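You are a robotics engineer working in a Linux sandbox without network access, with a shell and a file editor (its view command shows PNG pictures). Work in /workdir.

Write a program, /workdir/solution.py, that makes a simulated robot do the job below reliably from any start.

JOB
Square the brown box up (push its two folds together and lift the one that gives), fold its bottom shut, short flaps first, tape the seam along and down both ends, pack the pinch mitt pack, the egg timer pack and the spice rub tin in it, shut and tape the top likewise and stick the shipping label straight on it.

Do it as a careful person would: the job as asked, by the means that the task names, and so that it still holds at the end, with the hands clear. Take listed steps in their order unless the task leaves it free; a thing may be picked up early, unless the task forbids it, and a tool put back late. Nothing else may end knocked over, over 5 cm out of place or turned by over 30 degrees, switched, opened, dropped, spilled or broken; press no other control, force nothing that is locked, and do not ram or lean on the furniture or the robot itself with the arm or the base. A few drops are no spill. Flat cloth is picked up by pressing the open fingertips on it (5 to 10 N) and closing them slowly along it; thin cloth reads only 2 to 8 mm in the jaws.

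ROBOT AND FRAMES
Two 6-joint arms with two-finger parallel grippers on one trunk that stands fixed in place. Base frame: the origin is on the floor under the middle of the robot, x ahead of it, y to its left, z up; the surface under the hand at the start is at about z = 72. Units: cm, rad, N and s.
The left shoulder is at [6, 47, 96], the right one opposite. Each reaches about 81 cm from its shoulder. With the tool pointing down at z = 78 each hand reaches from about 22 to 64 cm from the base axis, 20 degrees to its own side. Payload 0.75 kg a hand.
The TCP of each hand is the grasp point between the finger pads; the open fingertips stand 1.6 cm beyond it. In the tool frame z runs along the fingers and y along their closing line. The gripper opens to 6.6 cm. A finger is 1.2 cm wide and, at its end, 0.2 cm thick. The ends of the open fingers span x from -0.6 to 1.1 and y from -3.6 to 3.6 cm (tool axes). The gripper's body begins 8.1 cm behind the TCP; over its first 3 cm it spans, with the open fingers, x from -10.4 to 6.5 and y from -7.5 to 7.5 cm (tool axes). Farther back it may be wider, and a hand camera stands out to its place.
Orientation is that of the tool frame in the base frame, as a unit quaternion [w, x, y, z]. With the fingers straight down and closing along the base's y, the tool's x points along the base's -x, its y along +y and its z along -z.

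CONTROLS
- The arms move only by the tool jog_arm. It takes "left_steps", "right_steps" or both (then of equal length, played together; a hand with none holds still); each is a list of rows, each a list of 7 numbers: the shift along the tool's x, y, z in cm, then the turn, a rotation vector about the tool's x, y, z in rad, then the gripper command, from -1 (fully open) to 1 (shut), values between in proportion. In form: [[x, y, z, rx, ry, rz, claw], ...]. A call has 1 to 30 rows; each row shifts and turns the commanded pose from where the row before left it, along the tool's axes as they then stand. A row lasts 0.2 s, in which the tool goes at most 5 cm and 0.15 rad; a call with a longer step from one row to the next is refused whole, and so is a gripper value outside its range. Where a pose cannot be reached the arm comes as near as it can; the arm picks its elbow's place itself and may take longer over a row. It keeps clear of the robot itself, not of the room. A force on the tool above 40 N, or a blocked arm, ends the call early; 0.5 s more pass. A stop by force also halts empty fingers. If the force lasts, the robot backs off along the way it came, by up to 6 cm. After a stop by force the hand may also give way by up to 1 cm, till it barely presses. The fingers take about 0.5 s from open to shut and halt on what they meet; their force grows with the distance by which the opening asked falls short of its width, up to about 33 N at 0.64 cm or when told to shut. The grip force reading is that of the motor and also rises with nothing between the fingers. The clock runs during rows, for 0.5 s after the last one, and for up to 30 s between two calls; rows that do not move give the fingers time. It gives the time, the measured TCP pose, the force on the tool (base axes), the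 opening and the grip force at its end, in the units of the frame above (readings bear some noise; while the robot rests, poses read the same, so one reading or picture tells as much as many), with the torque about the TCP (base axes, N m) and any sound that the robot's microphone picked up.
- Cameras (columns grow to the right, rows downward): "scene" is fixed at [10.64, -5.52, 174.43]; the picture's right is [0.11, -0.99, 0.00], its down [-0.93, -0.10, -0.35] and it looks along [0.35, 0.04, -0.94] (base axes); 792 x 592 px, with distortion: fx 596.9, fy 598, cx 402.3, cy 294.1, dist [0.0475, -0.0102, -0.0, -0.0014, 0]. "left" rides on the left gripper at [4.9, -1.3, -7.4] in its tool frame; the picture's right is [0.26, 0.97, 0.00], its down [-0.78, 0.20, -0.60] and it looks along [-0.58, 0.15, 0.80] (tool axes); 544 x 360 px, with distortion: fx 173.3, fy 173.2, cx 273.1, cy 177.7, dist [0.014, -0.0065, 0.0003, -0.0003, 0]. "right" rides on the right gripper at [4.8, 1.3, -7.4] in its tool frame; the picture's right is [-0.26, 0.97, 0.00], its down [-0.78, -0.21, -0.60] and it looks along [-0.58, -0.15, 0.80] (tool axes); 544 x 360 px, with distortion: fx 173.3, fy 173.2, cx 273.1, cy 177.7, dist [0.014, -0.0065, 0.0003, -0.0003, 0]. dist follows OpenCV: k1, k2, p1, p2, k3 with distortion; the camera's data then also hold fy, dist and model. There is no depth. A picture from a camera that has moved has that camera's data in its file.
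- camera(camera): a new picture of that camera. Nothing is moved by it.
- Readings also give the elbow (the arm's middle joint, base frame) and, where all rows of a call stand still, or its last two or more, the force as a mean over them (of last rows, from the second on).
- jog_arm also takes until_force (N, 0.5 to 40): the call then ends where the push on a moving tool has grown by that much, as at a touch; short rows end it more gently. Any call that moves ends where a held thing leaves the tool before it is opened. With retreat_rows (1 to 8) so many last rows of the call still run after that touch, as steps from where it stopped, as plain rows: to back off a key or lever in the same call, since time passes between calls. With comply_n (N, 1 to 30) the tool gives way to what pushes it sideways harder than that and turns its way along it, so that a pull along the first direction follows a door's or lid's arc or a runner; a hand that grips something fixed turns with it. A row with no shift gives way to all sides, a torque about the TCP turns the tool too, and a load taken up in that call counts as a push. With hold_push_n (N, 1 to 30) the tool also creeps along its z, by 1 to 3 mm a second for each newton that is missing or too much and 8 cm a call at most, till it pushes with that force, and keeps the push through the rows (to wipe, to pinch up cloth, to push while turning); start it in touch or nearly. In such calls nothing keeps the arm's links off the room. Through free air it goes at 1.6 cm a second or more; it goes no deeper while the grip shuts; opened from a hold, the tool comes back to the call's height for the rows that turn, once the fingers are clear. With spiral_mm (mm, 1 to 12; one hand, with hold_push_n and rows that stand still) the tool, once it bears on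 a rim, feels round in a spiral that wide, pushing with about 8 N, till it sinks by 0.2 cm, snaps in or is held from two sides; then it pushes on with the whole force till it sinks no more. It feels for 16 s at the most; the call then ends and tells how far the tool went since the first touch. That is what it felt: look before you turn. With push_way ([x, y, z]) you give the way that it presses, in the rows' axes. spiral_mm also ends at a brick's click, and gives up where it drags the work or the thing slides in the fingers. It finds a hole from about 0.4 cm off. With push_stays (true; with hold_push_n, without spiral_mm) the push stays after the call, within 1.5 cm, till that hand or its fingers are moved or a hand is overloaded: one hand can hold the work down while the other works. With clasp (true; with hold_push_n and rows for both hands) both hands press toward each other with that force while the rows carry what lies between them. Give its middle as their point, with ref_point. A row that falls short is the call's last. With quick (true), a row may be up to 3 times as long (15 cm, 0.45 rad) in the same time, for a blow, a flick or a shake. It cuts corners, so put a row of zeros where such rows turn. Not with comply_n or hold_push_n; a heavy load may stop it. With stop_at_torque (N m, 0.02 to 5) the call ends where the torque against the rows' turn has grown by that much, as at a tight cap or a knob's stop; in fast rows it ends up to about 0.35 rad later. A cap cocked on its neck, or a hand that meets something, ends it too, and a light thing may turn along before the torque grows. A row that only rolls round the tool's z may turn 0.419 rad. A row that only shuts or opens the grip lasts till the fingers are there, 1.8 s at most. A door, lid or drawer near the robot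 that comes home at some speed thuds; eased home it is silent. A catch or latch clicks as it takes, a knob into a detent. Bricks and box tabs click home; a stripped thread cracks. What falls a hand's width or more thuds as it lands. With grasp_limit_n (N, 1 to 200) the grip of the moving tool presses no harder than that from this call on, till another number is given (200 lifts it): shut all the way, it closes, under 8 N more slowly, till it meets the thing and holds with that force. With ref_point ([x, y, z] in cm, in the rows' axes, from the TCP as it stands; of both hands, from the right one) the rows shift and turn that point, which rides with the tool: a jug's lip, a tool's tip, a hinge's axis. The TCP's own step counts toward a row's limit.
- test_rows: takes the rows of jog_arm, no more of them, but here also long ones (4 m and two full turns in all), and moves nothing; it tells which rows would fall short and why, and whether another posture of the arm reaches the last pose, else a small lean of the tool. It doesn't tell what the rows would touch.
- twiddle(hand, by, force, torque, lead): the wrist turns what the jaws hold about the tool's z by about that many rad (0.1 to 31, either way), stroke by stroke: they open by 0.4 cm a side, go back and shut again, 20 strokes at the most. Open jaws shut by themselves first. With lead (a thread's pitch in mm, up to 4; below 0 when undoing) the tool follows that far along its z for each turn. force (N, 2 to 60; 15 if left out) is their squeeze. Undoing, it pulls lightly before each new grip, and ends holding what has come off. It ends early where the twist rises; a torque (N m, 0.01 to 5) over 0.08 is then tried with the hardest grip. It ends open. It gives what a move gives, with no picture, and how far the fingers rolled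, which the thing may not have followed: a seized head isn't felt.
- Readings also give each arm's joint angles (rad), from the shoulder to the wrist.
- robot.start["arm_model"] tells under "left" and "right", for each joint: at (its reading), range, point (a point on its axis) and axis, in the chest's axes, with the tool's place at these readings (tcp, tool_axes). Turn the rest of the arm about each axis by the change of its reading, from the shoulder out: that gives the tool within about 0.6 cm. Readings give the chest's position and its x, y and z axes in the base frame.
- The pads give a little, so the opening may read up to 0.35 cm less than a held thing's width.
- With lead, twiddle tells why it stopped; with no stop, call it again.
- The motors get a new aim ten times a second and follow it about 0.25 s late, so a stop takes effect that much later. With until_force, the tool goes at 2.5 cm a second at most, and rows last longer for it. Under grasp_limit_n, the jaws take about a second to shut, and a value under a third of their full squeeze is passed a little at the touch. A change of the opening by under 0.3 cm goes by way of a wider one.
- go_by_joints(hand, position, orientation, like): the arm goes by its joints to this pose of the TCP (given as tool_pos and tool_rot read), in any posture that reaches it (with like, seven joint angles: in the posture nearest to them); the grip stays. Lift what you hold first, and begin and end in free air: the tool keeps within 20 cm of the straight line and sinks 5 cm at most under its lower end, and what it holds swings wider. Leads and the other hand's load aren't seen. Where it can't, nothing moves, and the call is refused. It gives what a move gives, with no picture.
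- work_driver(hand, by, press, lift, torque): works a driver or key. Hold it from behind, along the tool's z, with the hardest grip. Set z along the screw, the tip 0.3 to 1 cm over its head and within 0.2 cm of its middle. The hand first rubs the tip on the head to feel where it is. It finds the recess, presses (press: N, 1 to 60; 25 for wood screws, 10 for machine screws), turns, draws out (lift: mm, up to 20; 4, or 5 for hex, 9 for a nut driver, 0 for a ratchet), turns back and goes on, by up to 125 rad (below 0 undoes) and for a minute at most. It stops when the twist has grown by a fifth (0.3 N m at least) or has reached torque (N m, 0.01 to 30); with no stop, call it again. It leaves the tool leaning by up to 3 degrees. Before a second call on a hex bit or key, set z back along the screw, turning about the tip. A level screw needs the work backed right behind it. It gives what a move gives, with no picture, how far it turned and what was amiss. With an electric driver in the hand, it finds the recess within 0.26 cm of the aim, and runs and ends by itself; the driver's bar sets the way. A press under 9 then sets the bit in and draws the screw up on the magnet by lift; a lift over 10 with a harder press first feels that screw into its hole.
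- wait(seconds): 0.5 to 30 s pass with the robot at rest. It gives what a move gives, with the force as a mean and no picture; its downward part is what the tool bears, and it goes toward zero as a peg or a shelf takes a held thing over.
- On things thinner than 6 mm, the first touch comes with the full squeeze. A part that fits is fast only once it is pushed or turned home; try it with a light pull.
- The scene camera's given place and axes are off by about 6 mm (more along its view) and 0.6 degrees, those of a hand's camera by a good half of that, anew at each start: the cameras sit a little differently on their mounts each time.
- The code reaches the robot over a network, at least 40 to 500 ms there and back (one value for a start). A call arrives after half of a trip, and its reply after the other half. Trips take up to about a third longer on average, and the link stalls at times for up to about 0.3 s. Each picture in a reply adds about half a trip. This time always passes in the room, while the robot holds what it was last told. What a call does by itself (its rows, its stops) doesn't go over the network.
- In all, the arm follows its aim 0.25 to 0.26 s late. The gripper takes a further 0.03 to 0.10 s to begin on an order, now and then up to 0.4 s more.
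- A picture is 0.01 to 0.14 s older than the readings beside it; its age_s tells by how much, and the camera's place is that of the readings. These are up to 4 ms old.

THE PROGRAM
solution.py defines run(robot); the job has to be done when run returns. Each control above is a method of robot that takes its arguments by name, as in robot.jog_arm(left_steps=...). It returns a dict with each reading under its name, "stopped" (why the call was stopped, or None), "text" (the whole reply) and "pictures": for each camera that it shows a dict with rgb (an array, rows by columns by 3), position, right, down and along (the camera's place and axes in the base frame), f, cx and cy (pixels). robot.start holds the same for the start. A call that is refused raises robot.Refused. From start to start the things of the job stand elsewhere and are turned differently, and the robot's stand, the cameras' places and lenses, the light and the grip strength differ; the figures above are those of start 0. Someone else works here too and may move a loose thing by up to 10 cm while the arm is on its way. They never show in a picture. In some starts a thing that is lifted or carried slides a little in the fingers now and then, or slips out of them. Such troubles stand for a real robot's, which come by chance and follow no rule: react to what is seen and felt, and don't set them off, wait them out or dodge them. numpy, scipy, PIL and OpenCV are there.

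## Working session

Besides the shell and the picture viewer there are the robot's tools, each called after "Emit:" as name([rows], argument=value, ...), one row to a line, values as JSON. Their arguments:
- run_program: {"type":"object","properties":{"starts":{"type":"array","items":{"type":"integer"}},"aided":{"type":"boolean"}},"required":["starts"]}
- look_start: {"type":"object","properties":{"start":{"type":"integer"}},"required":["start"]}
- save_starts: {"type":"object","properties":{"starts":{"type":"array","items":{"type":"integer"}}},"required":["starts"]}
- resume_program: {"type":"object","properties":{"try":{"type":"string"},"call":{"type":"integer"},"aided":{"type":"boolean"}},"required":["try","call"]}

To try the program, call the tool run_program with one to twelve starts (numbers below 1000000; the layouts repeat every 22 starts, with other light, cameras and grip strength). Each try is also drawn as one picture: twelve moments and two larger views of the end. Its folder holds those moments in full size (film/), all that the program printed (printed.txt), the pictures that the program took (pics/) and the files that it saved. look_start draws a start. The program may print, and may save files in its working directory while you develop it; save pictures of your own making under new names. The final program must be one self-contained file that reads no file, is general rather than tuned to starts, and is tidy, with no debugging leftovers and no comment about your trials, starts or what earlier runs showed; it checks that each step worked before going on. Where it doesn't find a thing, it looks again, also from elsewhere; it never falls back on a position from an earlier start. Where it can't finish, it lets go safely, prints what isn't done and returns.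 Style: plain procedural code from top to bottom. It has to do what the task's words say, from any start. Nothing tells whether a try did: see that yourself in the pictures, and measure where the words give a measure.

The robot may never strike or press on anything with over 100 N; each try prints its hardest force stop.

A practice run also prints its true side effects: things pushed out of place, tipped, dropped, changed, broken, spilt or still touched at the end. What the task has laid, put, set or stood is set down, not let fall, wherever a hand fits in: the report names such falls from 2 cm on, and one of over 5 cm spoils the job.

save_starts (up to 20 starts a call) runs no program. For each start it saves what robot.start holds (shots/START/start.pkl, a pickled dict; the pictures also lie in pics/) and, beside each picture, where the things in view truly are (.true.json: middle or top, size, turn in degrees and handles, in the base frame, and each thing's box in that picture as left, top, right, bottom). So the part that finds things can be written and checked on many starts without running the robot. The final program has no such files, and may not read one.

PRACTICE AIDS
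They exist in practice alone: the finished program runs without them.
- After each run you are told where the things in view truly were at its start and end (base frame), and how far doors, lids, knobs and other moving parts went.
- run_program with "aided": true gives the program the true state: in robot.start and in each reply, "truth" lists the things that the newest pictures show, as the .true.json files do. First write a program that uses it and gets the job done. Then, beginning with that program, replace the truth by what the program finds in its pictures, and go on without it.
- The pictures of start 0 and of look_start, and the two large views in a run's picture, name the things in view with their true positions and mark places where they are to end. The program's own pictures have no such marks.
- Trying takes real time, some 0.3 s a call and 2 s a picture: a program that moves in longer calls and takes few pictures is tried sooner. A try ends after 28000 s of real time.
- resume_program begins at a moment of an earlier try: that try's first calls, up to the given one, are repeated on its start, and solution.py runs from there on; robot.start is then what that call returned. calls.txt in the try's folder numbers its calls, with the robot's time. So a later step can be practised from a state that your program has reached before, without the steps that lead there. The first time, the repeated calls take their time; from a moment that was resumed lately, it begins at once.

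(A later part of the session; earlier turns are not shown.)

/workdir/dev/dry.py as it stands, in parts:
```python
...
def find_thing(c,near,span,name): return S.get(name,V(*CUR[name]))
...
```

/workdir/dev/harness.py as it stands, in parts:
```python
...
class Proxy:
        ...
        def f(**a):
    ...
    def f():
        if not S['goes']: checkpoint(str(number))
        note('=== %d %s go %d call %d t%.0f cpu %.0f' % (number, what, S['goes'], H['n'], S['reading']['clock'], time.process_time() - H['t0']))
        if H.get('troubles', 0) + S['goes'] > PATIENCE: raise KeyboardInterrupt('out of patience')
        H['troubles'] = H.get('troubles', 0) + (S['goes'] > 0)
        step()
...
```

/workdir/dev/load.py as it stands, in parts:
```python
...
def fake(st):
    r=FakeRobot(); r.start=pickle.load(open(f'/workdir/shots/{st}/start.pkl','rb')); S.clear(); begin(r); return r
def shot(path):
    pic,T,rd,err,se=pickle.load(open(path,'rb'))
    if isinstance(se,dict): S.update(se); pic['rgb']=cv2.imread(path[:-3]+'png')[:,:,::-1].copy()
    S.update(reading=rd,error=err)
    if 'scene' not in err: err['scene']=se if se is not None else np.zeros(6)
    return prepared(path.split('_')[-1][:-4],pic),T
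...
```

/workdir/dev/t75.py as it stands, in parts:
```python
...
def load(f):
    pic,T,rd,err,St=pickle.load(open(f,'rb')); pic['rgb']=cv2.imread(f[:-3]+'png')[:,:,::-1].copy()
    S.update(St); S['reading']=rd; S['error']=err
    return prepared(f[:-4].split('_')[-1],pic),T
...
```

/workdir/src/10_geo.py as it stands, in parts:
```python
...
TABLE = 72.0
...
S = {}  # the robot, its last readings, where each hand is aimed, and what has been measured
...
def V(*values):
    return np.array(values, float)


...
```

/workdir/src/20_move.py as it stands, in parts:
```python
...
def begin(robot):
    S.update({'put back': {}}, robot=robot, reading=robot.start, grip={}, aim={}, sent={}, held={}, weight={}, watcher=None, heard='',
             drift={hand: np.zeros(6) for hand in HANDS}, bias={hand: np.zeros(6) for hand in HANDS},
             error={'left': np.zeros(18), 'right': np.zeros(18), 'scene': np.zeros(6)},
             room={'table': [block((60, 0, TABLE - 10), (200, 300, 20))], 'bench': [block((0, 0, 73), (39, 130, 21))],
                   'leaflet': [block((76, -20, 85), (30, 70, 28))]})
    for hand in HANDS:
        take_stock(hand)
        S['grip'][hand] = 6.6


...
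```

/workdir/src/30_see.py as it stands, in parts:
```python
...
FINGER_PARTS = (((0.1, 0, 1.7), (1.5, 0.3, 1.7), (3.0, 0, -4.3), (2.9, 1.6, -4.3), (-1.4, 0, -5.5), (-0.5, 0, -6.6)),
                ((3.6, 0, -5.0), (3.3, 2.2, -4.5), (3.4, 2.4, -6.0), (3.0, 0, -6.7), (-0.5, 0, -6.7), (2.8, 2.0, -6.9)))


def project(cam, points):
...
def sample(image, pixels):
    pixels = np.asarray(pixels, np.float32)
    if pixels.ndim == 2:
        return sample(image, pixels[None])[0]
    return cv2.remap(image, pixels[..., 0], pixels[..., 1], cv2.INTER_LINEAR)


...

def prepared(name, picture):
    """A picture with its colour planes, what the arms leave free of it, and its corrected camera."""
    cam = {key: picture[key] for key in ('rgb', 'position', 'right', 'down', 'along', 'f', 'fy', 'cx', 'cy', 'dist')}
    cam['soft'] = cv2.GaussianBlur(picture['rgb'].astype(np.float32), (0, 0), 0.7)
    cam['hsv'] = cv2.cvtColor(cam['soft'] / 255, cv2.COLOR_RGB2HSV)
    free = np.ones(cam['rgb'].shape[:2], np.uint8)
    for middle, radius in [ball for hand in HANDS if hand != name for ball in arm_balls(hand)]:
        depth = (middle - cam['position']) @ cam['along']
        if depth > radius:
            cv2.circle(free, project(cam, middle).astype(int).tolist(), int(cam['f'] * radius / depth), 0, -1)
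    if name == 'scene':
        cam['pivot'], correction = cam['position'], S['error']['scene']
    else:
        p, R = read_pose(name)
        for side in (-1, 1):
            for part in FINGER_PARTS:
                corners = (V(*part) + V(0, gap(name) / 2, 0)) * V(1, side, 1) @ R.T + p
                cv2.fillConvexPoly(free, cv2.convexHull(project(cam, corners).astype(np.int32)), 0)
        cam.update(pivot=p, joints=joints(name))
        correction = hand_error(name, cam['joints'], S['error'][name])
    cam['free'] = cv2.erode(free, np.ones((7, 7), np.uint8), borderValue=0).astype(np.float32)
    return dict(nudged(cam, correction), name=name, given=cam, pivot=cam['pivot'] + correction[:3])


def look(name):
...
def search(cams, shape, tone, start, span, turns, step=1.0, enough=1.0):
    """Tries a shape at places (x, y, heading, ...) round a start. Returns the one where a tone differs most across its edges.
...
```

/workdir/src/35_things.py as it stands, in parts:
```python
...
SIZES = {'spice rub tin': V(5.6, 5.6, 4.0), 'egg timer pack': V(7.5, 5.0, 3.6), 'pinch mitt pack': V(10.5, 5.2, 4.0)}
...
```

```bash
cd /workdir && python3 - <<'E'
p='src/30_see.py'; s=open(p).read()
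s=s.replace('''def prepared(name, picture):
    """A picture with its colour planes, what the arms leave free of it, and its corrected camera."""
    cam = {key: picture[key] for key in ('rgb', 'position', 'right', 'down', 'along', 'f', 'fy', 'cx', 'cy', 'dist')}
    cam['soft'] = cv2.GaussianBlur(picture['rgb'].astype(np.float32), (0, 0), 0.7)
    cam['hsv'] = cv2.cvtColor(cam['soft'] / 255, cv2.COLOR_RGB2HSV)
''','''def without_cast(name, cam):
    """A smoothed picture without the colour cast that the white table has shown in this camera so far."""
    soft = cv2.GaussianBlur(cam['rgb'].astype(np.float32), (0, 0), 0.7)
    spots = V(*[(x, y, TABLE) for x in range(25, 60, 2) for y in range(-50, 40, 2)])
    pixels = project(cam, spots)
    colours = sample(soft, pixels)[(sample(cam['free'], pixels) > 0.5) & ((spots - cam['position']) @ cam['along'] > 3)]
    if len(colours) > 100:
        table = colours[(colours[:, 2] > 0.65 * np.percentile(colours[:, 2], 90)) & (colours.max(1) < 248)] + 1
        if len(table) > 20:
            S['casts'][name].append(np.median(table / table[:, 1:2], 0) / WARM_WHITE)
    cast = np.median(S['casts'][name] or [np.ones(3)], 0)
    return np.minimum(soft / cast, 255 / cast.max()).astype(np.float32)


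def prepared(name, picture):
    """A picture with its colour planes, what the arms leave free of it, and its corrected camera."""
    cam = {key: picture[key] for key in ('rgb', 'position', 'right', 'down', 'along', 'f', 'fy', 'cx', 'cy', 'dist')}
''')
s=s.replace('''borderValue=0).astype(np.float32)
''','''borderValue=0).astype(np.float32)
    cam['soft'] = without_cast(name, cam)
    cam['hsv'] = cv2.cvtColor(cam['soft'] / 255, cv2.COLOR_RGB2HSV)
''')
s=s.replace('''(2.8, 2.0, -6.9)))
''','''(2.8, 2.0, -6.9)))
WARM_WHITE = V(1.025, 1, 0.955)
''')
open(p,'w').write(s)
p='src/20_move.py'; s=open(p).read()
s=s.replace("""             error={'left'""","""             casts={'left': [], 'right': [], 'scene': []},
             error={'left'""")
open(p,'w').write(s)
E
grep -n "'rgb'" src/*.py | grep -v 30_see; cat > dev/t76.py <<'E'
exec(open('/workdir/dev/load.py').read())
# colour casts of the saved starts
for st in sorted(int(x.split('/')[-1]) for x in glob.glob('shots/*')):
    r=fake(st); out=''
    for n in ('left','right','scene'):
        cam=prepared(n,r.start['pictures'][n]); c=S['casts'][n]
        g=cam['rgb'][...,1].astype(np.float32); lap=np.abs(g-cv2.medianBlur(g,3))
        out+=' | %s'%(('%.2f %.2f'%(c[0][0],c[0][2])) if c else '  none   ')+' v%3.0f n%.1f'%(np.percentile(g,80),np.mean(lap))
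    print('%3d'%st,out)
E
python3 dev/t76.py
```

```text
  0  | 1.03 0.96 v196 n0.8 | 0.99 0.99 v130 n1.0 | 0.99 0.99 v144 n1.3
  1  | 0.99 1.01 v156 n0.5 | 0.94 1.03 v165 n0.6 | 1.01 0.99 v157 n0.9
  2  | 0.97 1.01 v161 n1.0 | 1.00 0.98 v178 n0.6 | 0.96 0.99 v156 n0.7
  3  | 0.97 1.03 v198 n0.6 | 1.01 1.00 v170 n0.9 | 0.95 1.08 v166 n1.1
  4  | 0.97 1.02 v151 n0.5 | 0.97 1.03 v157 n0.9 | 1.00 1.01 v149 n0.7
  5  | 0.98 0.98 v184 n0.9 | 0.96 0.98 v209 n0.7 | 1.00 0.98 v145 n0.8
  6  | 1.00 1.00 v166 n0.6 | 0.98 1.01 v206 n0.8 | 1.01 0.97 v144 n1.0
  7  | 0.97 1.03 v184 n0.9 | 0.97 1.01 v179 n0.6 | 0.99 1.02 v192 n1.5
  8  | 1.02 1.02 v205 n1.0 | 1.01 1.00 v166 n0.8 | 1.02 0.98 v154 n0.8
  9  | 1.02 0.96 v210 n0.8 | 1.02 0.97 v168 n0.6 | 0.98 0.98 v183 n1.1
 10  | 0.99 1.01 v181 n0.8 | 1.05 0.95 v139 n1.2 | 0.97 0.98 v159 n1.2
 11  |   none    v165 n0.7 | 1.02 0.99 v158 n0.6 | 1.00 0.99 v154 n0.8
 12  | 1.01 1.01 v158 n0.5 | 0.99 1.01 v164 n1.0 | 0.97 1.03 v173 n1.3
 13  | 0.98 0.97 v162 n0.7 | 1.02 0.98 v175 n0.6 | 0.98 0.99 v178 n1.3
 14  | 1.06 0.97 v193 n1.0 | 1.01 1.00 v153 n0.8 | 1.02 0.98 v161 n0.7
 15  |   none    v176 n0.6 | 1.05 0.96 v188 n0.7 | 0.98 1.00 v153 n0.9
 16  | 0.95 1.02 v164 n0.5 | 0.96 1.04 v197 n1.4 | 0.95 1.03 v155 n1.1
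 17  | 0.97 0.98 v180 n0.8 | 0.98 0.98 v175 n0.8 | 1.00 0.96 v158 n1.3
 18  | 0.99 1.02 v160 n0.5 | 1.00 1.00 v193 n0.9 | 0.98 1.00 v148 n0.9
 19  | 1.02 0.97 v181 n0.8 | 1.01 0.98 v195 n1.2 | 1.01 0.97 v150 n0.7
 20  | 0.98 1.02 v155 n1.2 | 0.97 1.03 v169 n1.4 | 0.94 1.03 v144 n1.0
 21  | 1.07 0.95 v174 n1.1 | 0.99 1.00 v196 n0.9 | 1.04 0.98 v147 n1.0
 22  | 0.97 1.04 v145 n0.5 | 1.04 1.00 v150 n0.9 | 1.01 1.02 v164 n1.0
 23  | 0.99 0.99 v176 n0.8 | 1.02 1.02 v148 n0.8 | 1.00 1.01 v159 n0.9
 24  | 1.01 0.97 v162 n0.9 | 0.99 1.00 v187 n1.1 | 0.94 1.00 v165 n0.7
 25  | 0.98 1.02 v184 n0.5 | 1.03 1.01 v156 n1.2 | 0.99 1.02 v162 n1.3
 26  | 0.96 1.09 v174 n0.5 | 0.97 1.03 v150 n0.9 | 0.98 1.05 v156 n0.8
 27  | 1.00 0.99 v138 n0.7 | 1.00 1.00 v204 n1.0 | 0.99 0.99 v163 n1.2
 28  | 1.01 1.01 v165 n0.8 | 0.99 0.99 v218 n1.0 | 1.05 0.96 v146 n1.2
 29  | 0.99 0.97 v154 n0.7 | 1.01 0.94 v194 n0.7 | 1.02 0.94 v153 n1.1
 30  | 1.03 1.01 v190 n0.6 | 1.00 1.01 v144 n0.8 | 1.00 1.00 v165 n0.9
 31  | 1.00 0.98 v164 n0.5 | 1.02 0.99 v175 n0.7 | 1.00 0.99 v169 n1.3
 32  | 0.97 1.02 v173 n0.5 | 1.01 0.99 v168 n1.1 | 0.96 1.01 v144 n0.7
 33  | 0.99 1.02 v168 n0.6 | 1.00 1.06 v157 n1.5 | 1.02 1.00 v144 n1.0
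 34  | 1.02 1.00 v164 n0.6 | 1.00 0.99 v200 n0.9 | 1.01 0.99 v180 n0.8
 35  | 0.99 1.02 v182 n0.9 | 0.94 1.06 v169 n1.3 | 0.97 1.02 v169 n0.9
 36  | 1.01 0.98 v186 n1.0 | 1.00 0.98 v157 n0.6 | 1.00 0.98 v162 n0.8
 37  |   none    v157 n0.5 | 1.00 0.99 v169 n1.5 | 1.00 0.99 v177 n1.4
 38  | 1.00 0.96 v184 n0.5 | 0.97 1.00 v169 n0.9 | 1.01 0.97 v147 n1.3
 39  | 1.01 0.99 v134 n0.9 | 0.98 1.00 v165 n0.6 | 1.01 0.97 v154 n1.3
```

Emit:
save_starts(starts=[70,200,201,202,203,204,205,206,207,208,209,210,211,212,213,214,215,216,217,218])

```text
shots/70: start.pkl, pics/000_scene.true.json, pics/000_right.true.json, pics/000_left.true.json
shots/200: start.pkl, pics/000_scene.true.json, pics/000_right.true.json, pics/000_left.true.json
shots/201: start.pkl, pics/000_scene.true.json, pics/000_right.true.json, pics/000_left.true.json
shots/202: start.pkl, pics/000_scene.true.json, pics/000_right.true.json, pics/000_left.true.json
shots/203: start.pkl, pics/000_scene.true.json, pics/000_right.true.json, pics/000_left.true.json
shots/204: start.pkl, pics/000_scene.true.json, pics/000_right.true.json, pics/000_left.true.json
shots/205: start.pkl, pics/000_scene.true.json, pics/000_right.true.json, pics/000_left.true.json
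shots/206: start.pkl, pics/000_scene.true.json, pics/000_right.true.json, pics/000_left.true.json
shots/207: start.pkl, pics/000_scene.true.json, pics/000_right.true.json, pics/000_left.true.json
shots/208: start.pkl, pics/000_scene.true.json, pics/000_right.true.json, pics/000_left.true.json
shots/209: start.pkl, pics/000_scene.true.json, pics/000_right.true.json, pics/000_left.true.json
shots/210: start.pkl, pics/000_scene.true.json, pics/000_right.true.json, pics/000_left.true.json
shots/211: start.pkl, pics/000_scene.true.json, pics/000_right.true.json, pics/000_left.true.json
shots/212: start.pkl, pics/000_scene.true.json, pics/000_right.true.json, pics/000_left.true.json
shots/213: start.pkl, pics/000_scene.true.json, pics/000_right.true.json, pics/000_left.true.json
shots/214: start.pkl, pics/000_scene.true.json, pics/000_right.true.json, pics/000_left.true.json
shots/215: start.pkl, pics/000_scene.true.json, pics/000_right.true.json, pics/000_left.true.json
shots/216: start.pkl, pics/000_scene.true.json, pics/000_right.true.json, pics/000_left.true.json
shots/217: start.pkl, pics/000_scene.true.json, pics/000_right.true.json, pics/000_left.true.json
shots/218: start.pkl, pics/000_scene.true.json, pics/000_right.true.json, pics/000_left.true.json
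```

Emit:
save_starts(starts=[219,220,221,222,223,224,225,226,227,228,229,230,231,232,233,234,235,236,237,238])

```text
shots/219: start.pkl, pics/000_scene.true.json, pics/000_right.true.json, pics/000_left.true.json
shots/220: start.pkl, pics/000_scene.true.json, pics/000_right.true.json, pics/000_left.true.json
shots/221: start.pkl, pics/000_scene.true.json, pics/000_right.true.json, pics/000_left.true.json
shots/222: start.pkl, pics/000_scene.true.json, pics/000_right.true.json, pics/000_left.true.json
shots/223: start.pkl, pics/000_scene.true.json, pics/000_right.true.json, pics/000_left.true.json
shots/224: start.pkl, pics/000_scene.true.json, pics/000_right.true.json, pics/000_left.true.json
shots/225: start.pkl, pics/000_scene.true.json, pics/000_right.true.json, pics/000_left.true.json
shots/226: start.pkl, pics/000_scene.true.json, pics/000_right.true.json, pics/000_left.true.json
shots/227: start.pkl, pics/000_scene.true.json, pics/000_right.true.json, pics/000_left.true.json
shots/228: start.pkl, pics/000_scene.true.json, pics/000_right.true.json, pics/000_left.true.json
shots/229: start.pkl, pics/000_scene.true.json, pics/000_right.true.json, pics/000_left.true.json
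shots/230: start.pkl, pics/000_scene.true.json, pics/000_right.true.json, pics/000_left.true.json
shots/231: start.pkl, pics/000_scene.true.json, pics/000_right.true.json, pics/000_left.true.json
shots/232: start.pkl, pics/000_scene.true.json, pics/000_right.true.json, pics/000_left.true.json
shots/233: start.pkl, pics/000_scene.true.json, pics/000_right.true.json, pics/000_left.true.json
shots/234: start.pkl, pics/000_scene.true.json, pics/000_right.true.json, pics/000_left.true.json
shots/235: start.pkl, pics/000_scene.true.json, pics/000_right.true.json, pics/000_left.true.json
shots/236: start.pkl, pics/000_scene.true.json, pics/000_right.true.json, pics/000_left.true.json
shots/237: start.pkl, pics/000_scene.true.json, pics/000_right.true.json, pics/000_left.true.json
shots/238: start.pkl, pics/000_scene.true.json, pics/000_right.true.json, pics/000_left.true.json
```

Emit:
save_starts(starts=[239,240,241,242,243,244,245,246,247,248,249,250,251,252,253,254,255,256,257,258])

```text
shots/239: start.pkl, pics/000_scene.true.json, pics/000_right.true.json, pics/000_left.true.json
shots/240: start.pkl, pics/000_scene.true.json, pics/000_right.true.json, pics/000_left.true.json
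shots/241: start.pkl, pics/000_scene.true.json, pics/000_right.true.json, pics/000_left.true.json
shots/242: start.pkl, pics/000_scene.true.json, pics/000_right.true.json, pics/000_left.true.json
shots/243: start.pkl, pics/000_scene.true.json, pics/000_right.true.json, pics/000_left.true.json
shots/244: start.pkl, pics/000_scene.true.json, pics/000_right.true.json, pics/000_left.true.json
shots/245: start.pkl, pics/000_scene.true.json, pics/000_right.true.json, pics/000_left.true.json
shots/246: start.pkl, pics/000_scene.true.json, pics/000_right.true.json, pics/000_left.true.json
shots/247: start.pkl, pics/000_scene.true.json, pics/000_right.true.json, pics/000_left.true.json
shots/248: start.pkl, pics/000_scene.true.json, pics/000_right.true.json, pics/000_left.true.json
shots/249: start.pkl, pics/000_scene.true.json, pics/000_right.true.json, pics/000_left.true.json
shots/250: start.pkl, pics/000_scene.true.json, pics/000_right.true.json, pics/000_left.true.json
shots/251: start.pkl, pics/000_scene.true.json, pics/000_right.true.json, pics/000_left.true.json
shots/252: start.pkl, pics/000_scene.true.json, pics/000_right.true.json, pics/000_left.true.json
shots/253: start.pkl, pics/000_scene.true.json, pics/000_right.true.json, pics/000_left.true.json
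shots/254: start.pkl, pics/000_scene.true.json, pics/000_right.true.json, pics/000_left.true.json
shots/255: start.pkl, pics/000_scene.true.json, pics/000_right.true.json, pics/000_left.true.json
shots/256: start.pkl, pics/000_scene.true.json, pics/000_right.true.json, pics/000_left.true.json
shots/257: start.pkl, pics/000_scene.true.json, pics/000_right.true.json, pics/000_left.true.json
shots/258: start.pkl, pics/000_scene.true.json, pics/000_right.true.json, pics/000_left.true.json
```

```bash
cd /workdir && cat > dev/t76.py <<'E'
exec(open('/workdir/dev/load.py').read())
R=[]
for st in sorted(int(x.split('/')[-1]) for x in glob.glob('shots/*')):
    r=fake(st)
    for n in ('left','right','scene'):
        cam=prepared(n,r.start['pictures'][n]); c=S['casts'][n]
        g=cam['rgb'][...,1].astype(np.float32); lap=np.abs(g-cv2.medianBlur(g,3))
        gr=np.hypot(cv2.Sobel(g,5,1,0),cv2.Sobel(g,5,0,1))
        R.append((st,n,*(c[0][[0,2]] if c else (1,1)),np.percentile(g,80),np.percentile(g,10),lap.mean(),np.percentile(gr,99.5)))
for k,name in enumerate(('r','b','p80','p10','noise','sharp')):
    o=sorted(R,key=lambda r:r[2+k]); f=lambda L:' '.join('%d%s:%.2f'%(r[0],r[1][0],r[2+k]) for r in L)
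    print(name,'low',f(o[:5]),'| mid %.2f |'%o[len(o)//2][2+k],'high',f(o[-5:]))
E
python3 dev/t76.py
```

```text
r low 220r:0.92 213r:0.92 24s:0.94 35r:0.94 245l:0.94 | mid 0.99 | high 225l:1.07 210r:1.07 21l:1.07 205l:1.09 70l:1.23
b low 70l:0.89 210r:0.93 205l:0.93 229s:0.93 221l:0.93 | mid 1.00 | high 200s:1.06 240s:1.07 226l:1.07 3s:1.08 26l:1.09
p80 low 237l:112.00 250s:120.00 228r:122.00 223s:123.00 240s:124.00 | mid 166.00 | high 222l:213.00 251l:214.00 222r:217.00 28r:218.00 210r:224.00
p10 low 0r:16.00 10r:18.00 220r:18.00 228r:18.00 232s:18.00 | mid 30.00 | high 246s:55.00 9s:57.00 70s:57.00 205s:64.00 255s:66.00
noise low 18l:0.48 200l:0.49 245r:0.49 246l:0.49 26l:0.50 | mid 0.84 | high 222s:1.46 7s:1.48 33r:1.49 204r:1.50 251r:1.73
sharp low 237l:288.62 200l:301.06 223s:318.86 18l:322.92 22l:323.36 | mid 467.16 | high 251l:628.33 242s:638.24 203s:662.70 232s:683.20 222s:704.44
```

```bash
cd /workdir && cat > dev/t77.py <<'E'
exec(open('/workdir/dev/load.py').read())
import re
LAST=[]
def told(name,place,*sc): LAST.append(sc)
for d in sorted(f for r in sys.argv[1:] for f in glob.glob('runs/%s'%r)):
    n=int(re.search(r'saw \[(\d+)\] spice',open(d+'/log.txt').read())[1])
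    S['casts']={'left':[],'right':[],'scene':[]}
    for f in sorted(glob.glob(d+'/00*_left.pkl')):
        if int(f[-13:-9])<=n: 
            c=S['casts']; cam,T=shot(f)
    out=d[5:]+' cast %s'%np.median(S['casts']['left'],0)
    for name in SIZES:
        del LAST[:]
        p=find_thing([cam],V(41,20,0,72.4),24,name)
        out+=' | %s'%('NONE' if p is None else '%.1f'%np.hypot(*(p[:2]-T[name]['centre'][:2])) if name in T else '?')+' '+' '.join('%.2f/%.2f'%x for x in LAST)
    print(out,flush=True)
E
python3 dev/t77.py '086_*' '085_*'
```

```text
085_start45 cast [0.99 1.   1.02] | 0.3 0.81/0.90 0.44/0.46 | 0.4 0.77/0.98 0.77/0.55 | 0.3 0.93/1.00
085_start48 cast [1.01 1.   1.  ] | 0.5 0.92/0.88 | 0.6 0.70/0.96 0.70/0.63 | 0.6 0.85/0.59 0.85/0.54
085_start49 cast [0.96 1.   1.  ] | 0.5 0.91/0.86 | 0.2 0.80/0.99 0.81/0.63 | 0.1 0.80/0.68 0.80/0.66
085_start52 cast [0.97 1.   1.05] | 0.3 0.90/0.87 | 0.1 0.72/0.83 0.72/0.55 | 0.3 0.77/0.56 0.77/0.54
085_start53 cast [0.98 1.   1.01] | 0.5 0.88/0.73 | 0.5 0.83/0.59 0.84/0.55 | 0.4 0.70/0.56 0.70/0.65
085_start55 cast [0.97 1.   1.04] | 0.3 0.33/0.26 0.93/0.46 | 0.1 0.75/0.28 0.73/0.35 | 0.2 0.95/1.00
085_start59 cast [0.99 1.   1.03] | 0.6 0.83/0.83 0.48/0.48 | 0.5 0.77/0.67 0.77/0.49 | 0.6 0.94/0.98
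085_start61 cast [0.99 1.   1.  ] | 0.9 0.40/0.30 0.77/0.47 | 1.2 0.64/0.31 0.34/0.20 | 0.9 0.95/1.00
085_start63 cast [0.99 1.   0.99] | 0.3 0.95/0.88 | 0.6 0.75/0.86 0.75/0.59 | 0.6 0.73/0.56 0.73/0.53
085_start64 cast [0.94 1.   1.04] | 0.6 0.88/0.87 | 1.7 0.78/0.93 0.72/0.73 | NONE 0.20/0.15 0.20/0.11
085_start65 cast [1.01 1.   0.96] | NONE 0.09/0.05 0.12/0.00 | 0.8 0.74/0.77 0.73/0.37 | 0.6 1.00/0.80
086_start66 cast [0.97 1.   1.03] | 0.9 0.81/0.72 0.80/0.30 | 1.0 0.90/0.82 | 1.0 0.88/1.00
086_start68 cast [1.   1.   0.99] | 0.7 0.88/0.89 | 0.7 0.82/0.99 0.82/0.85 | 0.7 0.77/0.98 0.77/0.53
086_start69 cast [0.96 1.   1.05] | 0.3 0.86/0.86 | 0.1 0.92/0.82 | 0.4 0.75/0.48 0.74/0.52
086_start70 cast [1.22 1.   0.9 ] | 0.8 0.94/0.87 | 0.8 0.69/0.89 0.68/0.55 | 0.8 0.83/0.57 0.84/0.54
086_start71 cast [0.96 1.   1.01] | 0.8 0.94/0.85 | 0.7 0.80/0.99 0.80/0.64 | 0.6 0.82/0.69 0.82/0.66
086_start72 cast [1.   1.   0.99] | 0.2 0.91/0.85 | 0.3 0.78/1.00 0.78/0.80 | 0.4 1.02/1.00
086_start73 cast [1.01 1.   1.02] | 0.4 0.94/0.87 | 0.3 0.78/0.79 0.81/0.52 | 0.3 0.78/0.57 0.78/0.59
086_start76 cast [0.97 1.   1.05] | 0.7 0.92/0.83 | 0.6 0.91/0.66 | 0.7 0.99/0.94
086_start78 cast [1.04 1.   0.97] | 0.8 0.34/0.28 0.80/0.51 | 0.6 0.68/0.88 0.68/0.49 | 0.7 0.96/0.92
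086_start79 cast [0.98 1.   1.  ] | 0.3 0.38/0.31 0.86/0.56 | 0.4 0.74/0.35 0.74/0.39 | 0.2 0.91/1.00
086_start83 cast [0.97 1.   1.02] | 0.7 0.44/0.31 0.76/0.54 | 0.3 0.74/0.37 0.28/0.32 | 0.5 0.95/1.00
086_start86 cast [0.96 1.   1.03] | 1.3 0.92/0.85 | 2.5 0.69/0.96 0.37/0.71 | NONE 0.16/0.01 0.38/0.00
```

```bash
cd /workdir && dev/L 086 68 15 15 150 | sed -n '1,200p' | awk '/stretch far/{f=1} f' | head -30; echo; dev/L 086 78 6 6 150 | awk '/stretch far/{f=1} f' | head -28; echo; for s in 66 69 72 73 76 79 83 86 71; do grep -h -A8 "stretch seam" runs/086_start$s/log.txt | grep "^\[14.4\|^\[13.6 -1.5\|^\[ *14\. " | sed -E 's/.*roller a (\S+) z (\S+).* T (\S+).*/a\1 z\2 T\3 |/' | tr '\n' ' '; echo; done
```

```text
 stretch far end
 call 596 ['heard: rip']
[-11.5 1.2 17 0.5 -10 ] [596] roller a -12.59 z -0.11 y -1.00 F [4 -0 1] T -0.77 1.32 [0 0]
[-2 1.2 17 0.5 -10 ] [597] roller a -4.82 z -0.94 y -2.04 F [22 5 -4] T -1.20 1.82 [0 -1.2]
 press left 0.25 [-5 7 28]
 call 600 ['heard: rip']
[7 1.2 23 0.5 -10 ] [600] roller a 5.27 z 0.87 y 0.12 F [7 5 6] T -1.22 1.8 [0 -1.2]
 call 601 ['heard: rip']
[11.3 1.2 30 0.5 -7 ] [601] roller a 10.40 z 1.51 y 0.41 F [8 5 4] T -0.80 1.38 [0 -0.6]
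 stretch seam
[14 -0.3 50 ] [602] roller a 12.16 z 1.16 y 0.50 F [3 2 8] T -0.75 1.28 [0 -0.6]
[14.4 -1.5 50 ] [603] roller a 12.00 z 1.09 y 0.80 F [2 2 11] T -1.31 1.29 [0 -0.6]
[14.4 -1.5 50 ] [604] roller a 12.74 z 1.09 y 0.78 F [4 4 4] T -1.08 1.29 [0.7 -0.6]
[14.4 -1.5 50 ] [605] roller a 13.32 z 1.09 y 0.76 F [4 6 -0] T -1.19 1.29 [1.4 -0.6]
[14.4 -1.5 50 ] [606] roller a 14.02 z 1.06 y 0.84 F [4 5 -0] T -1.18 1.29 [2.1 -0.6]
[14.4 -1.5 50 ] [607] roller a 14.82 z 1.08 y 0.88 F [4 6 -0] T -1.19 1.29 [2.8 -0.6]
TROUBLE 607 Trouble the tape gun does not get round the near edge [('tape_seam', 2126), ('draw_tape', 2080)]
 call 610 ['heard: snap']
 choose right (np.float64(0.54), -24)
 call 614 ['stopped in row 16 (right hand): the force on the tool passed its limit at 52 N (the readings are from after the stop); the commanded pose 
TROUBLE 614 Trouble a move was stopped: stopped in row 16 (right hand): the force on the tool passed its limit at 52 N (the readings are from after th
 choose right (np.float64(0.54), -24)
 tight right 1.1 {'table': [15.6, -2.2]} lay_gun
laid [617] r tip [36.08 -56.51 72.23] lag [-0.24 0.14 -0.35] [1 1 -1] F [5 -2 -5] gap 1.23
 saw [622] gun [41.87 -53.22 15.26] ERR [-0.13 0.68 1.26] [0.94 1 ] 
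=== 15 tape the top go 1 call 623 t1348 cpu 60
 saw [629] box [29.83 -14.4 -1.02] [0 85 83 90 88] ERR [-0.07 0.3 0.39] [0.69 0.55] lw:90
 tape 631 [-0 -0.02 -0.01] 12 12 9 8 7 7 7 | 1 0 1 2 2 2 2 3 7 70 67 71 |
 tape 633 [0.15 0.01 0 ] 0 0 0 0 0 0 0 | 2 1 0 3 3 2 1 2 2 29 33 24 |
 tape 635 [-0.02 -0.05 0 ] 9 6 4 4 4 2 3 | 1 1 1 0 0 0 0 0 0 0 0 0 |

 stretch far end
 call 248 ['heard: rip']
[-11.5 1.2 17 0.5 -10 ] [248] roller a -12.31 z -0.22 y -0.93 F [-11 -5 -4] T -0.68 1.23 [0 0]
[-2 1.2 17 0.5 -10 ] [249] roller a -5.13 z -1.07 y -2.25 F [23 6 -8] T -1.33 2.41 [0 -1.2]
 call 250 ['heard: snap']
 press left 0.54 [-0 1 27]
[7 1.2 23 0.5 -10 ] [252] roller a 4.13 z -0.86 y -1.80 F [23 7 -8] T -1.38 2.35 [0 -1.2]
 call 253 ['heard: rip, rip']
[11.3 1.2 30 0.5 -7 ] [253] roller a 10.61 z 0.08 y 0.33 F [8 5 3] T -0.93 2.48 [0 -1.8]
 stretch seam
 call 254 ['heard: rip, rip']
[14 -0.3 50 ] [254] roller a 12.58 z -0.31 y 0.48 F [1 2 7] T -0.65 1.83 [0 -1.8]
[14.4 -1.5 50 ] [255] roller a 12.51 z -0.58 y 0.90 F [1 1 9] T -1.14 1.77 [0 -1.8]
[14.4 -1.5 50 ] [256] roller a 13.06 z -0.58 y 0.65 F [5 6 2] T -1.09 1.82 [0.7 -1.8]
 call 257 ['heard: rip']
[14.4 -1.5 50 ] [257] roller a 13.72 z -0.61 y 0.74 F [6 7 -1] T -1.09 1.83 [1.4 -1.8]
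[14.4 -1.5 50 ] [258] roller a 14.47 z -0.59 y 0.73 F [5 7 -2] T -1.07 1.83 [2.1 -1.8]
[14.4 -1.5 50 ] [259] roller a 15.19 z -0.59 y 0.74 F [5 7 -1] T -1.03 1.83 [2.8 -1.8]
TROUBLE 259 Trouble the tape gun does not get round the near edge [('tape_seam', 2126), ('draw_tape', 2080)]
 call 262 ['heard: rip']
 choose right (np.float64(0.86), 0)
 call 264 ['heard: snap']
 call 266 ['stopped in row 13 (right hand): the force on the tool passed its limit at 58 N (the readings are from after the stop); the commanded pose 
TROUBLE 266 Trouble a move was stopped: stopped in row 13 (right hand): the force on the tool passed its limit at 58 N (the readings are from after th
 choose right (np.float64(0.86), 0)
 tight right 1.1 {'table': [15.8, -1.7]} lay_gun
laid [269] r tip [36.92 -46.37 72.23] lag [-0.05 -0.09 -0.26] [1 2 -1] F [-11 0 9] gap 1.18
 saw [274] gun [43.77 -48.06 -26.16] ERR [0.07 0.14 -0.16] [0.93 1 ] 

a14.09 z-0.49 T0.30 | a14.47 z-1.74 T0.33 | a13.11 z-1.02 T1.11 | a13.79 z-0.58 T0.38 | a14.23 z-1.69 T0.38 | a12.77 z-1.08 T1.12 | a12.55 z-1.09 T1.23 | 
a13.91 z0.06 T0.35 | a14.26 z-1.06 T0.29 | a13.10 z-0.70 T1.07 | a13.98 z-0.23 T0.41 | a14.34 z-1.33 T0.31 | a13.01 z-0.94 T1.10 | 
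a13.95 z-0.48 T0.33 | a14.32 z-1.63 T0.31 | a12.89 z-1.00 T1.12 | a13.84 z-0.24 T0.33 | a14.19 z-1.49 T0.38 | a13.15 z-0.95 T1.20 | 
a13.88 z-0.21 T0.36 | a14.32 z-1.47 T0.32 | a12.96 z-0.94 T1.09 | a13.84 z-0.27 T0.38 | a14.27 z-1.49 T0.38 | a13.09 z-0.95 T1.22 | 
a14.09 z-0.58 T0.32 | a14.47 z-1.87 T0.29 | a12.96 z-1.11 T1.19 | a13.99 z-0.71 T0.35 | a14.40 z-1.92 T0.41 | a12.98 z-1.45 T1.13 | a12.58 z-1.37 T1.23 | 
a13.96 z-0.41 T0.33 | a14.30 z-1.62 T0.31 | a12.94 z-0.97 T1.13 | a14.02 z-0.90 T0.33 | a14.38 z-2.13 T0.34 | a12.46 z-1.21 T0.91 | a12.31 z-1.60 T1.16 | 
a14.11 z-0.29 T0.28 | a14.57 z-1.60 T0.29 | a12.98 z-0.95 T1.08 | a12.20 z0.81 T-0.64 | a12.27 z0.53 T-1.09 | a12.84 z0.40 T-0.98 | a13.62 z0.39 T-0.97 | a16.32 z-1.77 T0.31 | a14.30 z-1.39 T0.93 | 
a13.62 z-0.95 T0.28 | a14.09 z-2.17 T0.31 | a13.18 z-1.85 T1.29 | a13.97 z-1.01 T0.36 | a14.28 z-2.18 T0.35 | a13.41 z-1.88 T1.24 | 
a14.01 z-0.38 T0.31 | a14.32 z-1.61 T0.32 | a12.65 z-0.93 T1.02 | a12.45 z-0.89 T1.32 | a13.93 z-0.43 T0.37 | a14.49 z-1.71 T0.35 | a12.48 z-0.78 T1.00 | a12.24 z-0.99 T1.14 | 
```

```bash
cd /workdir && cat > dev/far.py <<'E'
import re,glob,sys
for d in sorted(f for r in sys.argv[1:] for f in glob.glob('runs/%s_start*/log.txt'%r)):
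    t=open(d).read()
    for blk in re.split(r'(?m)^=== ',t):
        if 'stretch far' not in blk: continue
        head=blk.split('\n')[0].split(); err=re.search(r'gun slip .*ERR (.*)',blk)[1]
        out=[]
        for l in blk.split('stretch seam')[0].split('\n'):
            m=re.search(r'^\[\s*(\S+)\s+(\S+).*roller a (\S+) z (\S+) y (\S+) F \[(.*?)\] T (\S+) (\S+)',l)
            if m and float(m[1])>-14: out.append('%.1f,%.1f(%.1f)'%(float(m[3]),float(m[4]),float(m[7])))
        print(d.split('/')[1].replace('_start',':'),'%2s'%head[0],' '.join(out),re.sub(r'\s+',' ',err))
E
python3 dev/far.py 086 085 | cut -c1-190
```

```text
085:45  6 -13.6,-5.3(-1.1) -13.5,-0.8(-1.1) -11.3,1.5(0.1) -11.3,1.4(-0.1) -2.2,1.4(-0.3) 7.1,1.5(-0.5) 11.4,1.6(-0.5) [-0.02 0.78 0.18]
085:45 15 -13.3,-4.9(-1.2) -13.3,-0.8(-1.1) -11.1,1.3(0.2) -11.1,1.2(-0.1) -2.2,1.2(-0.3) 7.1,1.3(-0.5) 11.5,1.4(-0.4) [0.11 0.8 0.29]
085:48  6 -13.3,-5.4(-1.0) -13.2,-1.0(-1.0) -11.6,1.8(-0.0) -11.9,1.6(-0.3) -2.3,1.6(-0.3) 6.9,1.6(-0.4) 11.3,1.4(-0.4) [-0.35 0.13 0.66]
085:48 15 -13.4,-4.8(-1.2) -13.2,-0.3(-1.0) -11.2,1.0(0.2) -11.2,0.9(-0.1) -1.9,0.8(-0.2) 7.5,0.8(-0.3) 11.5,0.8(-0.3) [0.11 0.33 0.68]
085:49  6 -13.4,-5.4(-1.1) -13.3,-1.0(-1.1) -11.2,1.6(0.1) -11.2,1.5(-0.1) -2.3,1.6(-0.4) 7.0,1.6(-0.4) 11.2,1.6(-0.5) [0.05 0.71 0.12]
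085:49 15 -13.4,-4.6(-1.1) -12.9,0.2(-0.7) -11.5,1.0(0.1) -11.4,0.9(-0.3) -1.7,0.9(-0.2) 7.5,1.0(-0.3) 12.1,0.9(0.1) [0.2 0.83 0.31]
085:49 15 -13.3,-5.2(-1.3) -13.1,-1.0(-1.2) -11.0,1.3(0.2) -11.0,1.2(-0.0) -2.1,1.2(-0.3) 7.1,1.3(-0.5) 11.4,1.3(-0.4) [ 0.2 0.63 -0.11]
085:52  6 -13.3,-5.2(-1.2) -13.2,-0.8(-1.1) -11.0,1.4(0.1) -10.8,0.9(-0.1) -2.0,0.9(-0.3) 7.2,0.9(-0.4) 11.4,0.9(-0.4) [ 0.41 0.25 -0.35]
085:52 15 -13.2,-4.9(-1.2) -12.5,-0.1(-0.8) -11.1,0.8(0.2) -10.8,0.5(-0.1) -1.9,0.5(-0.2) 7.3,0.4(-0.3) 11.3,0.4(-0.4) [ 0.34 0.08 -0.41]
085:53  6 -13.2,-5.3(-1.1) -13.1,-1.0(-1.0) -11.0,1.4(0.2) -10.8,1.1(-0.0) -1.7,1.1(-0.3) 7.4,1.0(-0.5) 11.6,1.1(-0.5) [ 0.12 -0.18 0.17]
085:53 15 -13.3,-5.2(-1.1) -13.2,-1.0(-0.9) -11.3,1.4(0.1) -11.4,1.3(-0.3) -2.0,1.4(-0.3) 7.2,1.4(-0.4) 11.4,1.3(-0.3) [-0.13 -0.22 0.17]
085:55  6 -13.5,-5.2(-1.4) -13.5,-1.0(-1.1) -11.1,1.4(0.2) -10.9,0.8(-0.1) -1.7,0.8(-0.2) 7.3,0.9(-0.4) 13.1,0.2(0.3) [ 0.61 0.45 -0.24]
085:55 15 -13.2,-5.0(-1.2) -13.0,-0.3(-0.9) -11.2,0.8(0.2) -11.2,0.7(-0.3) -2.1,0.7(-0.3) 6.9,0.7(-0.5) 11.1,0.7(-0.5) [ 0.25 0.22 -0.11]
085:59  6 -13.2,-5.2(-1.0) -13.2,-0.9(-0.9) -11.1,1.4(0.2) -10.7,0.7(-0.2) -1.6,0.7(-0.2) 7.7,0.7(-0.4) 11.8,0.6(-0.4) [ 0.33 -0.33 0.12]
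085:59 15 -12.8,-5.2(-1.0) -12.8,-0.9(-0.8) -11.1,1.3(0.2) -11.0,1.1(-0.2) -1.8,1.1(-0.2) 7.3,1.0(-0.4) 11.5,1.0(-0.4) [-0.15 -0.5 -0. ]
085:63  6 -13.2,-4.9(-1.1) -12.6,0.0(-0.8) -11.3,0.7(0.1) -11.2,0.6(-0.3) -1.9,0.7(-0.3) 7.4,0.7(-0.4) 11.5,0.7(-0.4) [0.38 0.05 0.26]
085:63 15 -13.1,-5.2(-1.1) -13.1,-1.0(-0.9) -11.4,1.5(0.1) -11.1,0.9(-0.1) -2.1,1.0(-0.3) 7.0,1.0(-0.5) 11.2,1.0(-0.5) [0.08 0.03 0.26]
085:64  6 -13.6,-5.4(-1.1) -13.4,-1.1(-1.0) -11.3,1.4(0.2) -11.3,1.3(-0.2) -1.9,1.3(-0.3) 7.3,1.3(-0.4) 11.4,1.2(-0.4) [-0.03 0.35 -0.67]
085:64 15 -13.1,-5.1(-1.1) -13.0,-0.9(-0.9) -11.2,1.4(0.2) -11.1,1.2(-0.1) -1.6,1.2(-0.2) 7.5,1.2(-0.3) 11.5,1.1(-0.3) [-0.12 0.31 -0.55]
085:65  6 -13.3,-5.2(-1.1) -13.2,-0.9(-1.1) -10.8,1.4(0.1) -10.9,1.4(0.0) -2.0,1.4(-0.2) 7.3,1.4(-0.4) 11.6,1.4(-0.4) [-0.07 0.28 0.55]
085:65 15 -13.2,-5.1(-1.1) -13.2,-0.9(-1.0) -11.3,1.8(0.0) -12.0,1.4(-0.7) -2.4,1.8(-0.4) 6.8,1.8(-0.5) 11.4,1.7(-0.4) [-0.26 0.35 0.61]
085:65 15 -13.1,-5.0(-1.1) -13.0,-1.1(-0.9) -11.2,1.5(0.1) -12.8,0.6(-0.7) -3.2,1.4(-0.6) 6.0,1.3(-0.8) 11.3,1.2(-0.4) [-0.21 0.31 0.51]
086:66  6 -13.3,-5.0(-1.1) -13.2,-0.8(-1.0) -11.2,1.3(0.1) -11.0,1.0(-0.1) -2.0,1.0(-0.3) 7.2,1.0(-0.4) 11.5,1.0(-0.4) [0.22 0.83 0.41]
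086:66 15 -13.3,-4.1(-1.1) -13.0,-0.1(-0.8) -11.4,0.9(0.1) -11.4,0.9(-0.3) -2.1,0.9(-0.3) 7.2,0.9(-0.5) 11.4,1.0(-0.3) [0.39 0.93 0.52]
086:68  6 -13.2,-5.0(-1.0) -13.3,-0.9(-0.9) -11.4,1.9(0.1) -11.5,1.8(-0.2) -1.9,1.7(-0.2) 7.2,1.7(-0.4) 11.3,1.8(-0.5) [-0.24 -0.21 -0.89]
086:68 15 -12.7,-4.7(-0.8) -12.6,-1.1(-0.8) -11.5,1.8(0.1) -12.6,-0.1(-0.8) -4.8,-0.9(-1.2) 5.3,0.9(-1.2) 10.4,1.5(-0.8) [-0.64 -0.43 -0.79]
086:68 15 -13.1,-4.2(-1.0) -13.1,-0.8(-0.9) -11.6,1.6(0.1) -11.5,1.6(-0.3) -1.8,1.5(-0.2) 7.3,1.5(-0.4) 11.3,1.6(-0.4) [-0.36 -0.17 -0.65]
086:69  6 -13.5,-5.2(-1.1) -13.5,-1.0(-1.0) -11.1,1.4(0.2) -11.2,1.3(-0.4) -1.5,1.3(-0.2) 7.6,1.4(-0.4) 13.1,0.6(0.3) [ 0. 0.38 -0.52]
086:69 15 -13.5,-4.5(-1.2) -13.4,-0.9(-0.9) -11.2,1.3(0.2) -11.2,1.3(-0.4) -1.7,1.3(-0.3) 7.3,1.4(-0.5) 13.0,0.6(0.2) [-0.14 0.44 -0.19]
086:71  6 -13.4,-5.3(-1.2) -13.3,-1.0(-1.2) -11.1,1.4(0.1) -10.9,1.0(-0.1) -2.2,1.0(-0.4) 7.1,1.1(-0.4) 11.2,1.1(-0.6) [0.38 0.67 0.58]
086:71 15 -13.6,-4.5(-1.2) -13.5,-0.8(-1.1) -10.9,1.2(0.1) -10.8,1.0(-0.1) -2.0,1.0(-0.4) 7.0,1.1(-0.4) 13.1,0.0(0.1) [0.5 0.58 0.55]
086:72  6 -13.4,-5.0(-1.1) -13.3,-0.8(-1.1) -11.1,1.5(0.2) -10.8,0.9(-0.0) -2.1,0.9(-0.3) 7.2,0.9(-0.3) 12.9,0.2(0.2) [ 0.41 0.23 -0.52]
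086:72 15 -13.2,-4.2(-1.1) -13.2,-0.6(-0.9) -11.2,1.2(0.2) -11.2,1.2(-0.1) -2.0,1.2(-0.3) 7.2,1.2(-0.3) 11.6,1.1(-0.3) [-0.05 0.07 -0.42]
086:73  6 -13.5,-5.0(-1.1) -13.5,-0.8(-1.0) -11.2,1.4(0.2) -11.2,1.1(-0.1) -1.9,1.1(-0.2) 7.4,1.2(-0.4) 12.6,0.6(0.3) [ 0.26 0.52 -0.22]
086:73 15 -13.4,-4.1(-1.1) -13.4,-0.5(-1.1) -11.2,1.2(0.2) -11.1,1.0(-0.3) -1.7,1.0(-0.2) 7.4,1.1(-0.3) 12.9,0.5(0.2) [ 0.17 0.46 -0.14]
086:76  6 -13.0,-5.3(-1.1) -13.0,-1.1(-1.0) -11.0,1.6(0.2) -10.7,0.6(0.1) -2.3,0.7(-0.4) 6.7,0.8(-0.6) 11.5,0.9(-0.4) [ 0.5 0.29 -0.14]
086:76 15 -13.1,-4.4(-1.1) -13.1,-1.0(-1.0) -11.0,1.4(0.1) -10.8,0.8(0.1) -2.3,0.9(-0.3) 6.4,0.9(-0.5) 11.1,1.1(-0.5) [ 0.43 0.23 -0.08]
086:78  6 -12.5,-5.2(-0.7) -12.2,-5.2(-0.8) -12.0,-5.2(-0.9) -11.6,-0.8(-0.8) -11.6,2.1(-0.5) -12.3,-0.2(-0.7) -5.1,-1.1(-1.3) 4.1,-0.9(-1.4) 10.6,0.1(-0.9) [-1.5 -0.29 -0.48]
086:78  6 -12.7,-5.2(-0.9) -12.5,-1.1(-0.8) -11.1,1.6(0.2) -11.0,1.4(-0.2) -1.9,1.4(-0.2) 7.2,1.5(-0.5) 11.4,1.5(-0.4) [-0.22 0.12 -0.22]
086:78 15 -12.7,-4.5(-0.9) -12.6,-1.1(-0.9) -11.1,1.6(0.2) -11.1,1.5(-0.2) -1.9,1.5(-0.2) 7.1,1.5(-0.5) 11.5,1.5(-0.4) [-0.42 0.17 -0.17]
086:79  6 -13.8,-4.9(-1.2) -13.3,-0.9(-1.0) -11.2,1.4(0.2) -11.1,1.1(-0.1) -2.2,1.1(-0.3) 7.0,1.1(-0.5) 11.2,1.1(-0.5) [ 0.24 0.51 -0.1 ]
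086:79 15 -13.5,-4.4(-1.2) -12.7,0.0(-0.8) -11.4,0.7(0.1) -11.3,0.7(-0.3) -2.1,0.7(-0.3) 7.1,0.7(-0.5) 12.9,-0.2(0.1) [0.42 0.58 0.06]
086:83  6 -12.8,-5.4(-0.9) -12.7,-1.0(-0.9) -11.2,1.4(0.1) -10.9,1.0(-0.1) -1.9,1.1(-0.3) 7.1,1.1(-0.5) 11.6,1.1(-0.4) [ 0.22 0.35 -0.5 ]
086:83 15 -12.5,-4.5(-0.9) -12.5,-1.1(-0.8) -11.3,1.8(0.1) -12.6,0.2(-0.7) -3.1,0.7(-0.7) 6.5,0.5(-0.7) 10.9,0.6(-0.5) [-0.64 0.13 -0.5 ]
086:86  6 -12.9,-5.1(-0.9) -12.8,-0.6(-0.8) -11.3,1.2(0.2) -11.0,0.7(-0.1) -2.0,0.6(-0.2) 7.4,0.4(-0.2) 11.4,0.3(-0.4) [ 0.19 -0.74 -0.61]
086:86 15 -12.9,-4.6(-1.0) -12.9,-1.1(-0.8) -11.1,1.6(0.2) -10.8,0.8(-0.0) -1.9,0.7(-0.3) 7.3,0.6(-0.4) 11.6,0.4(-0.3) [ 0.12 -0.68 -0.39]
```

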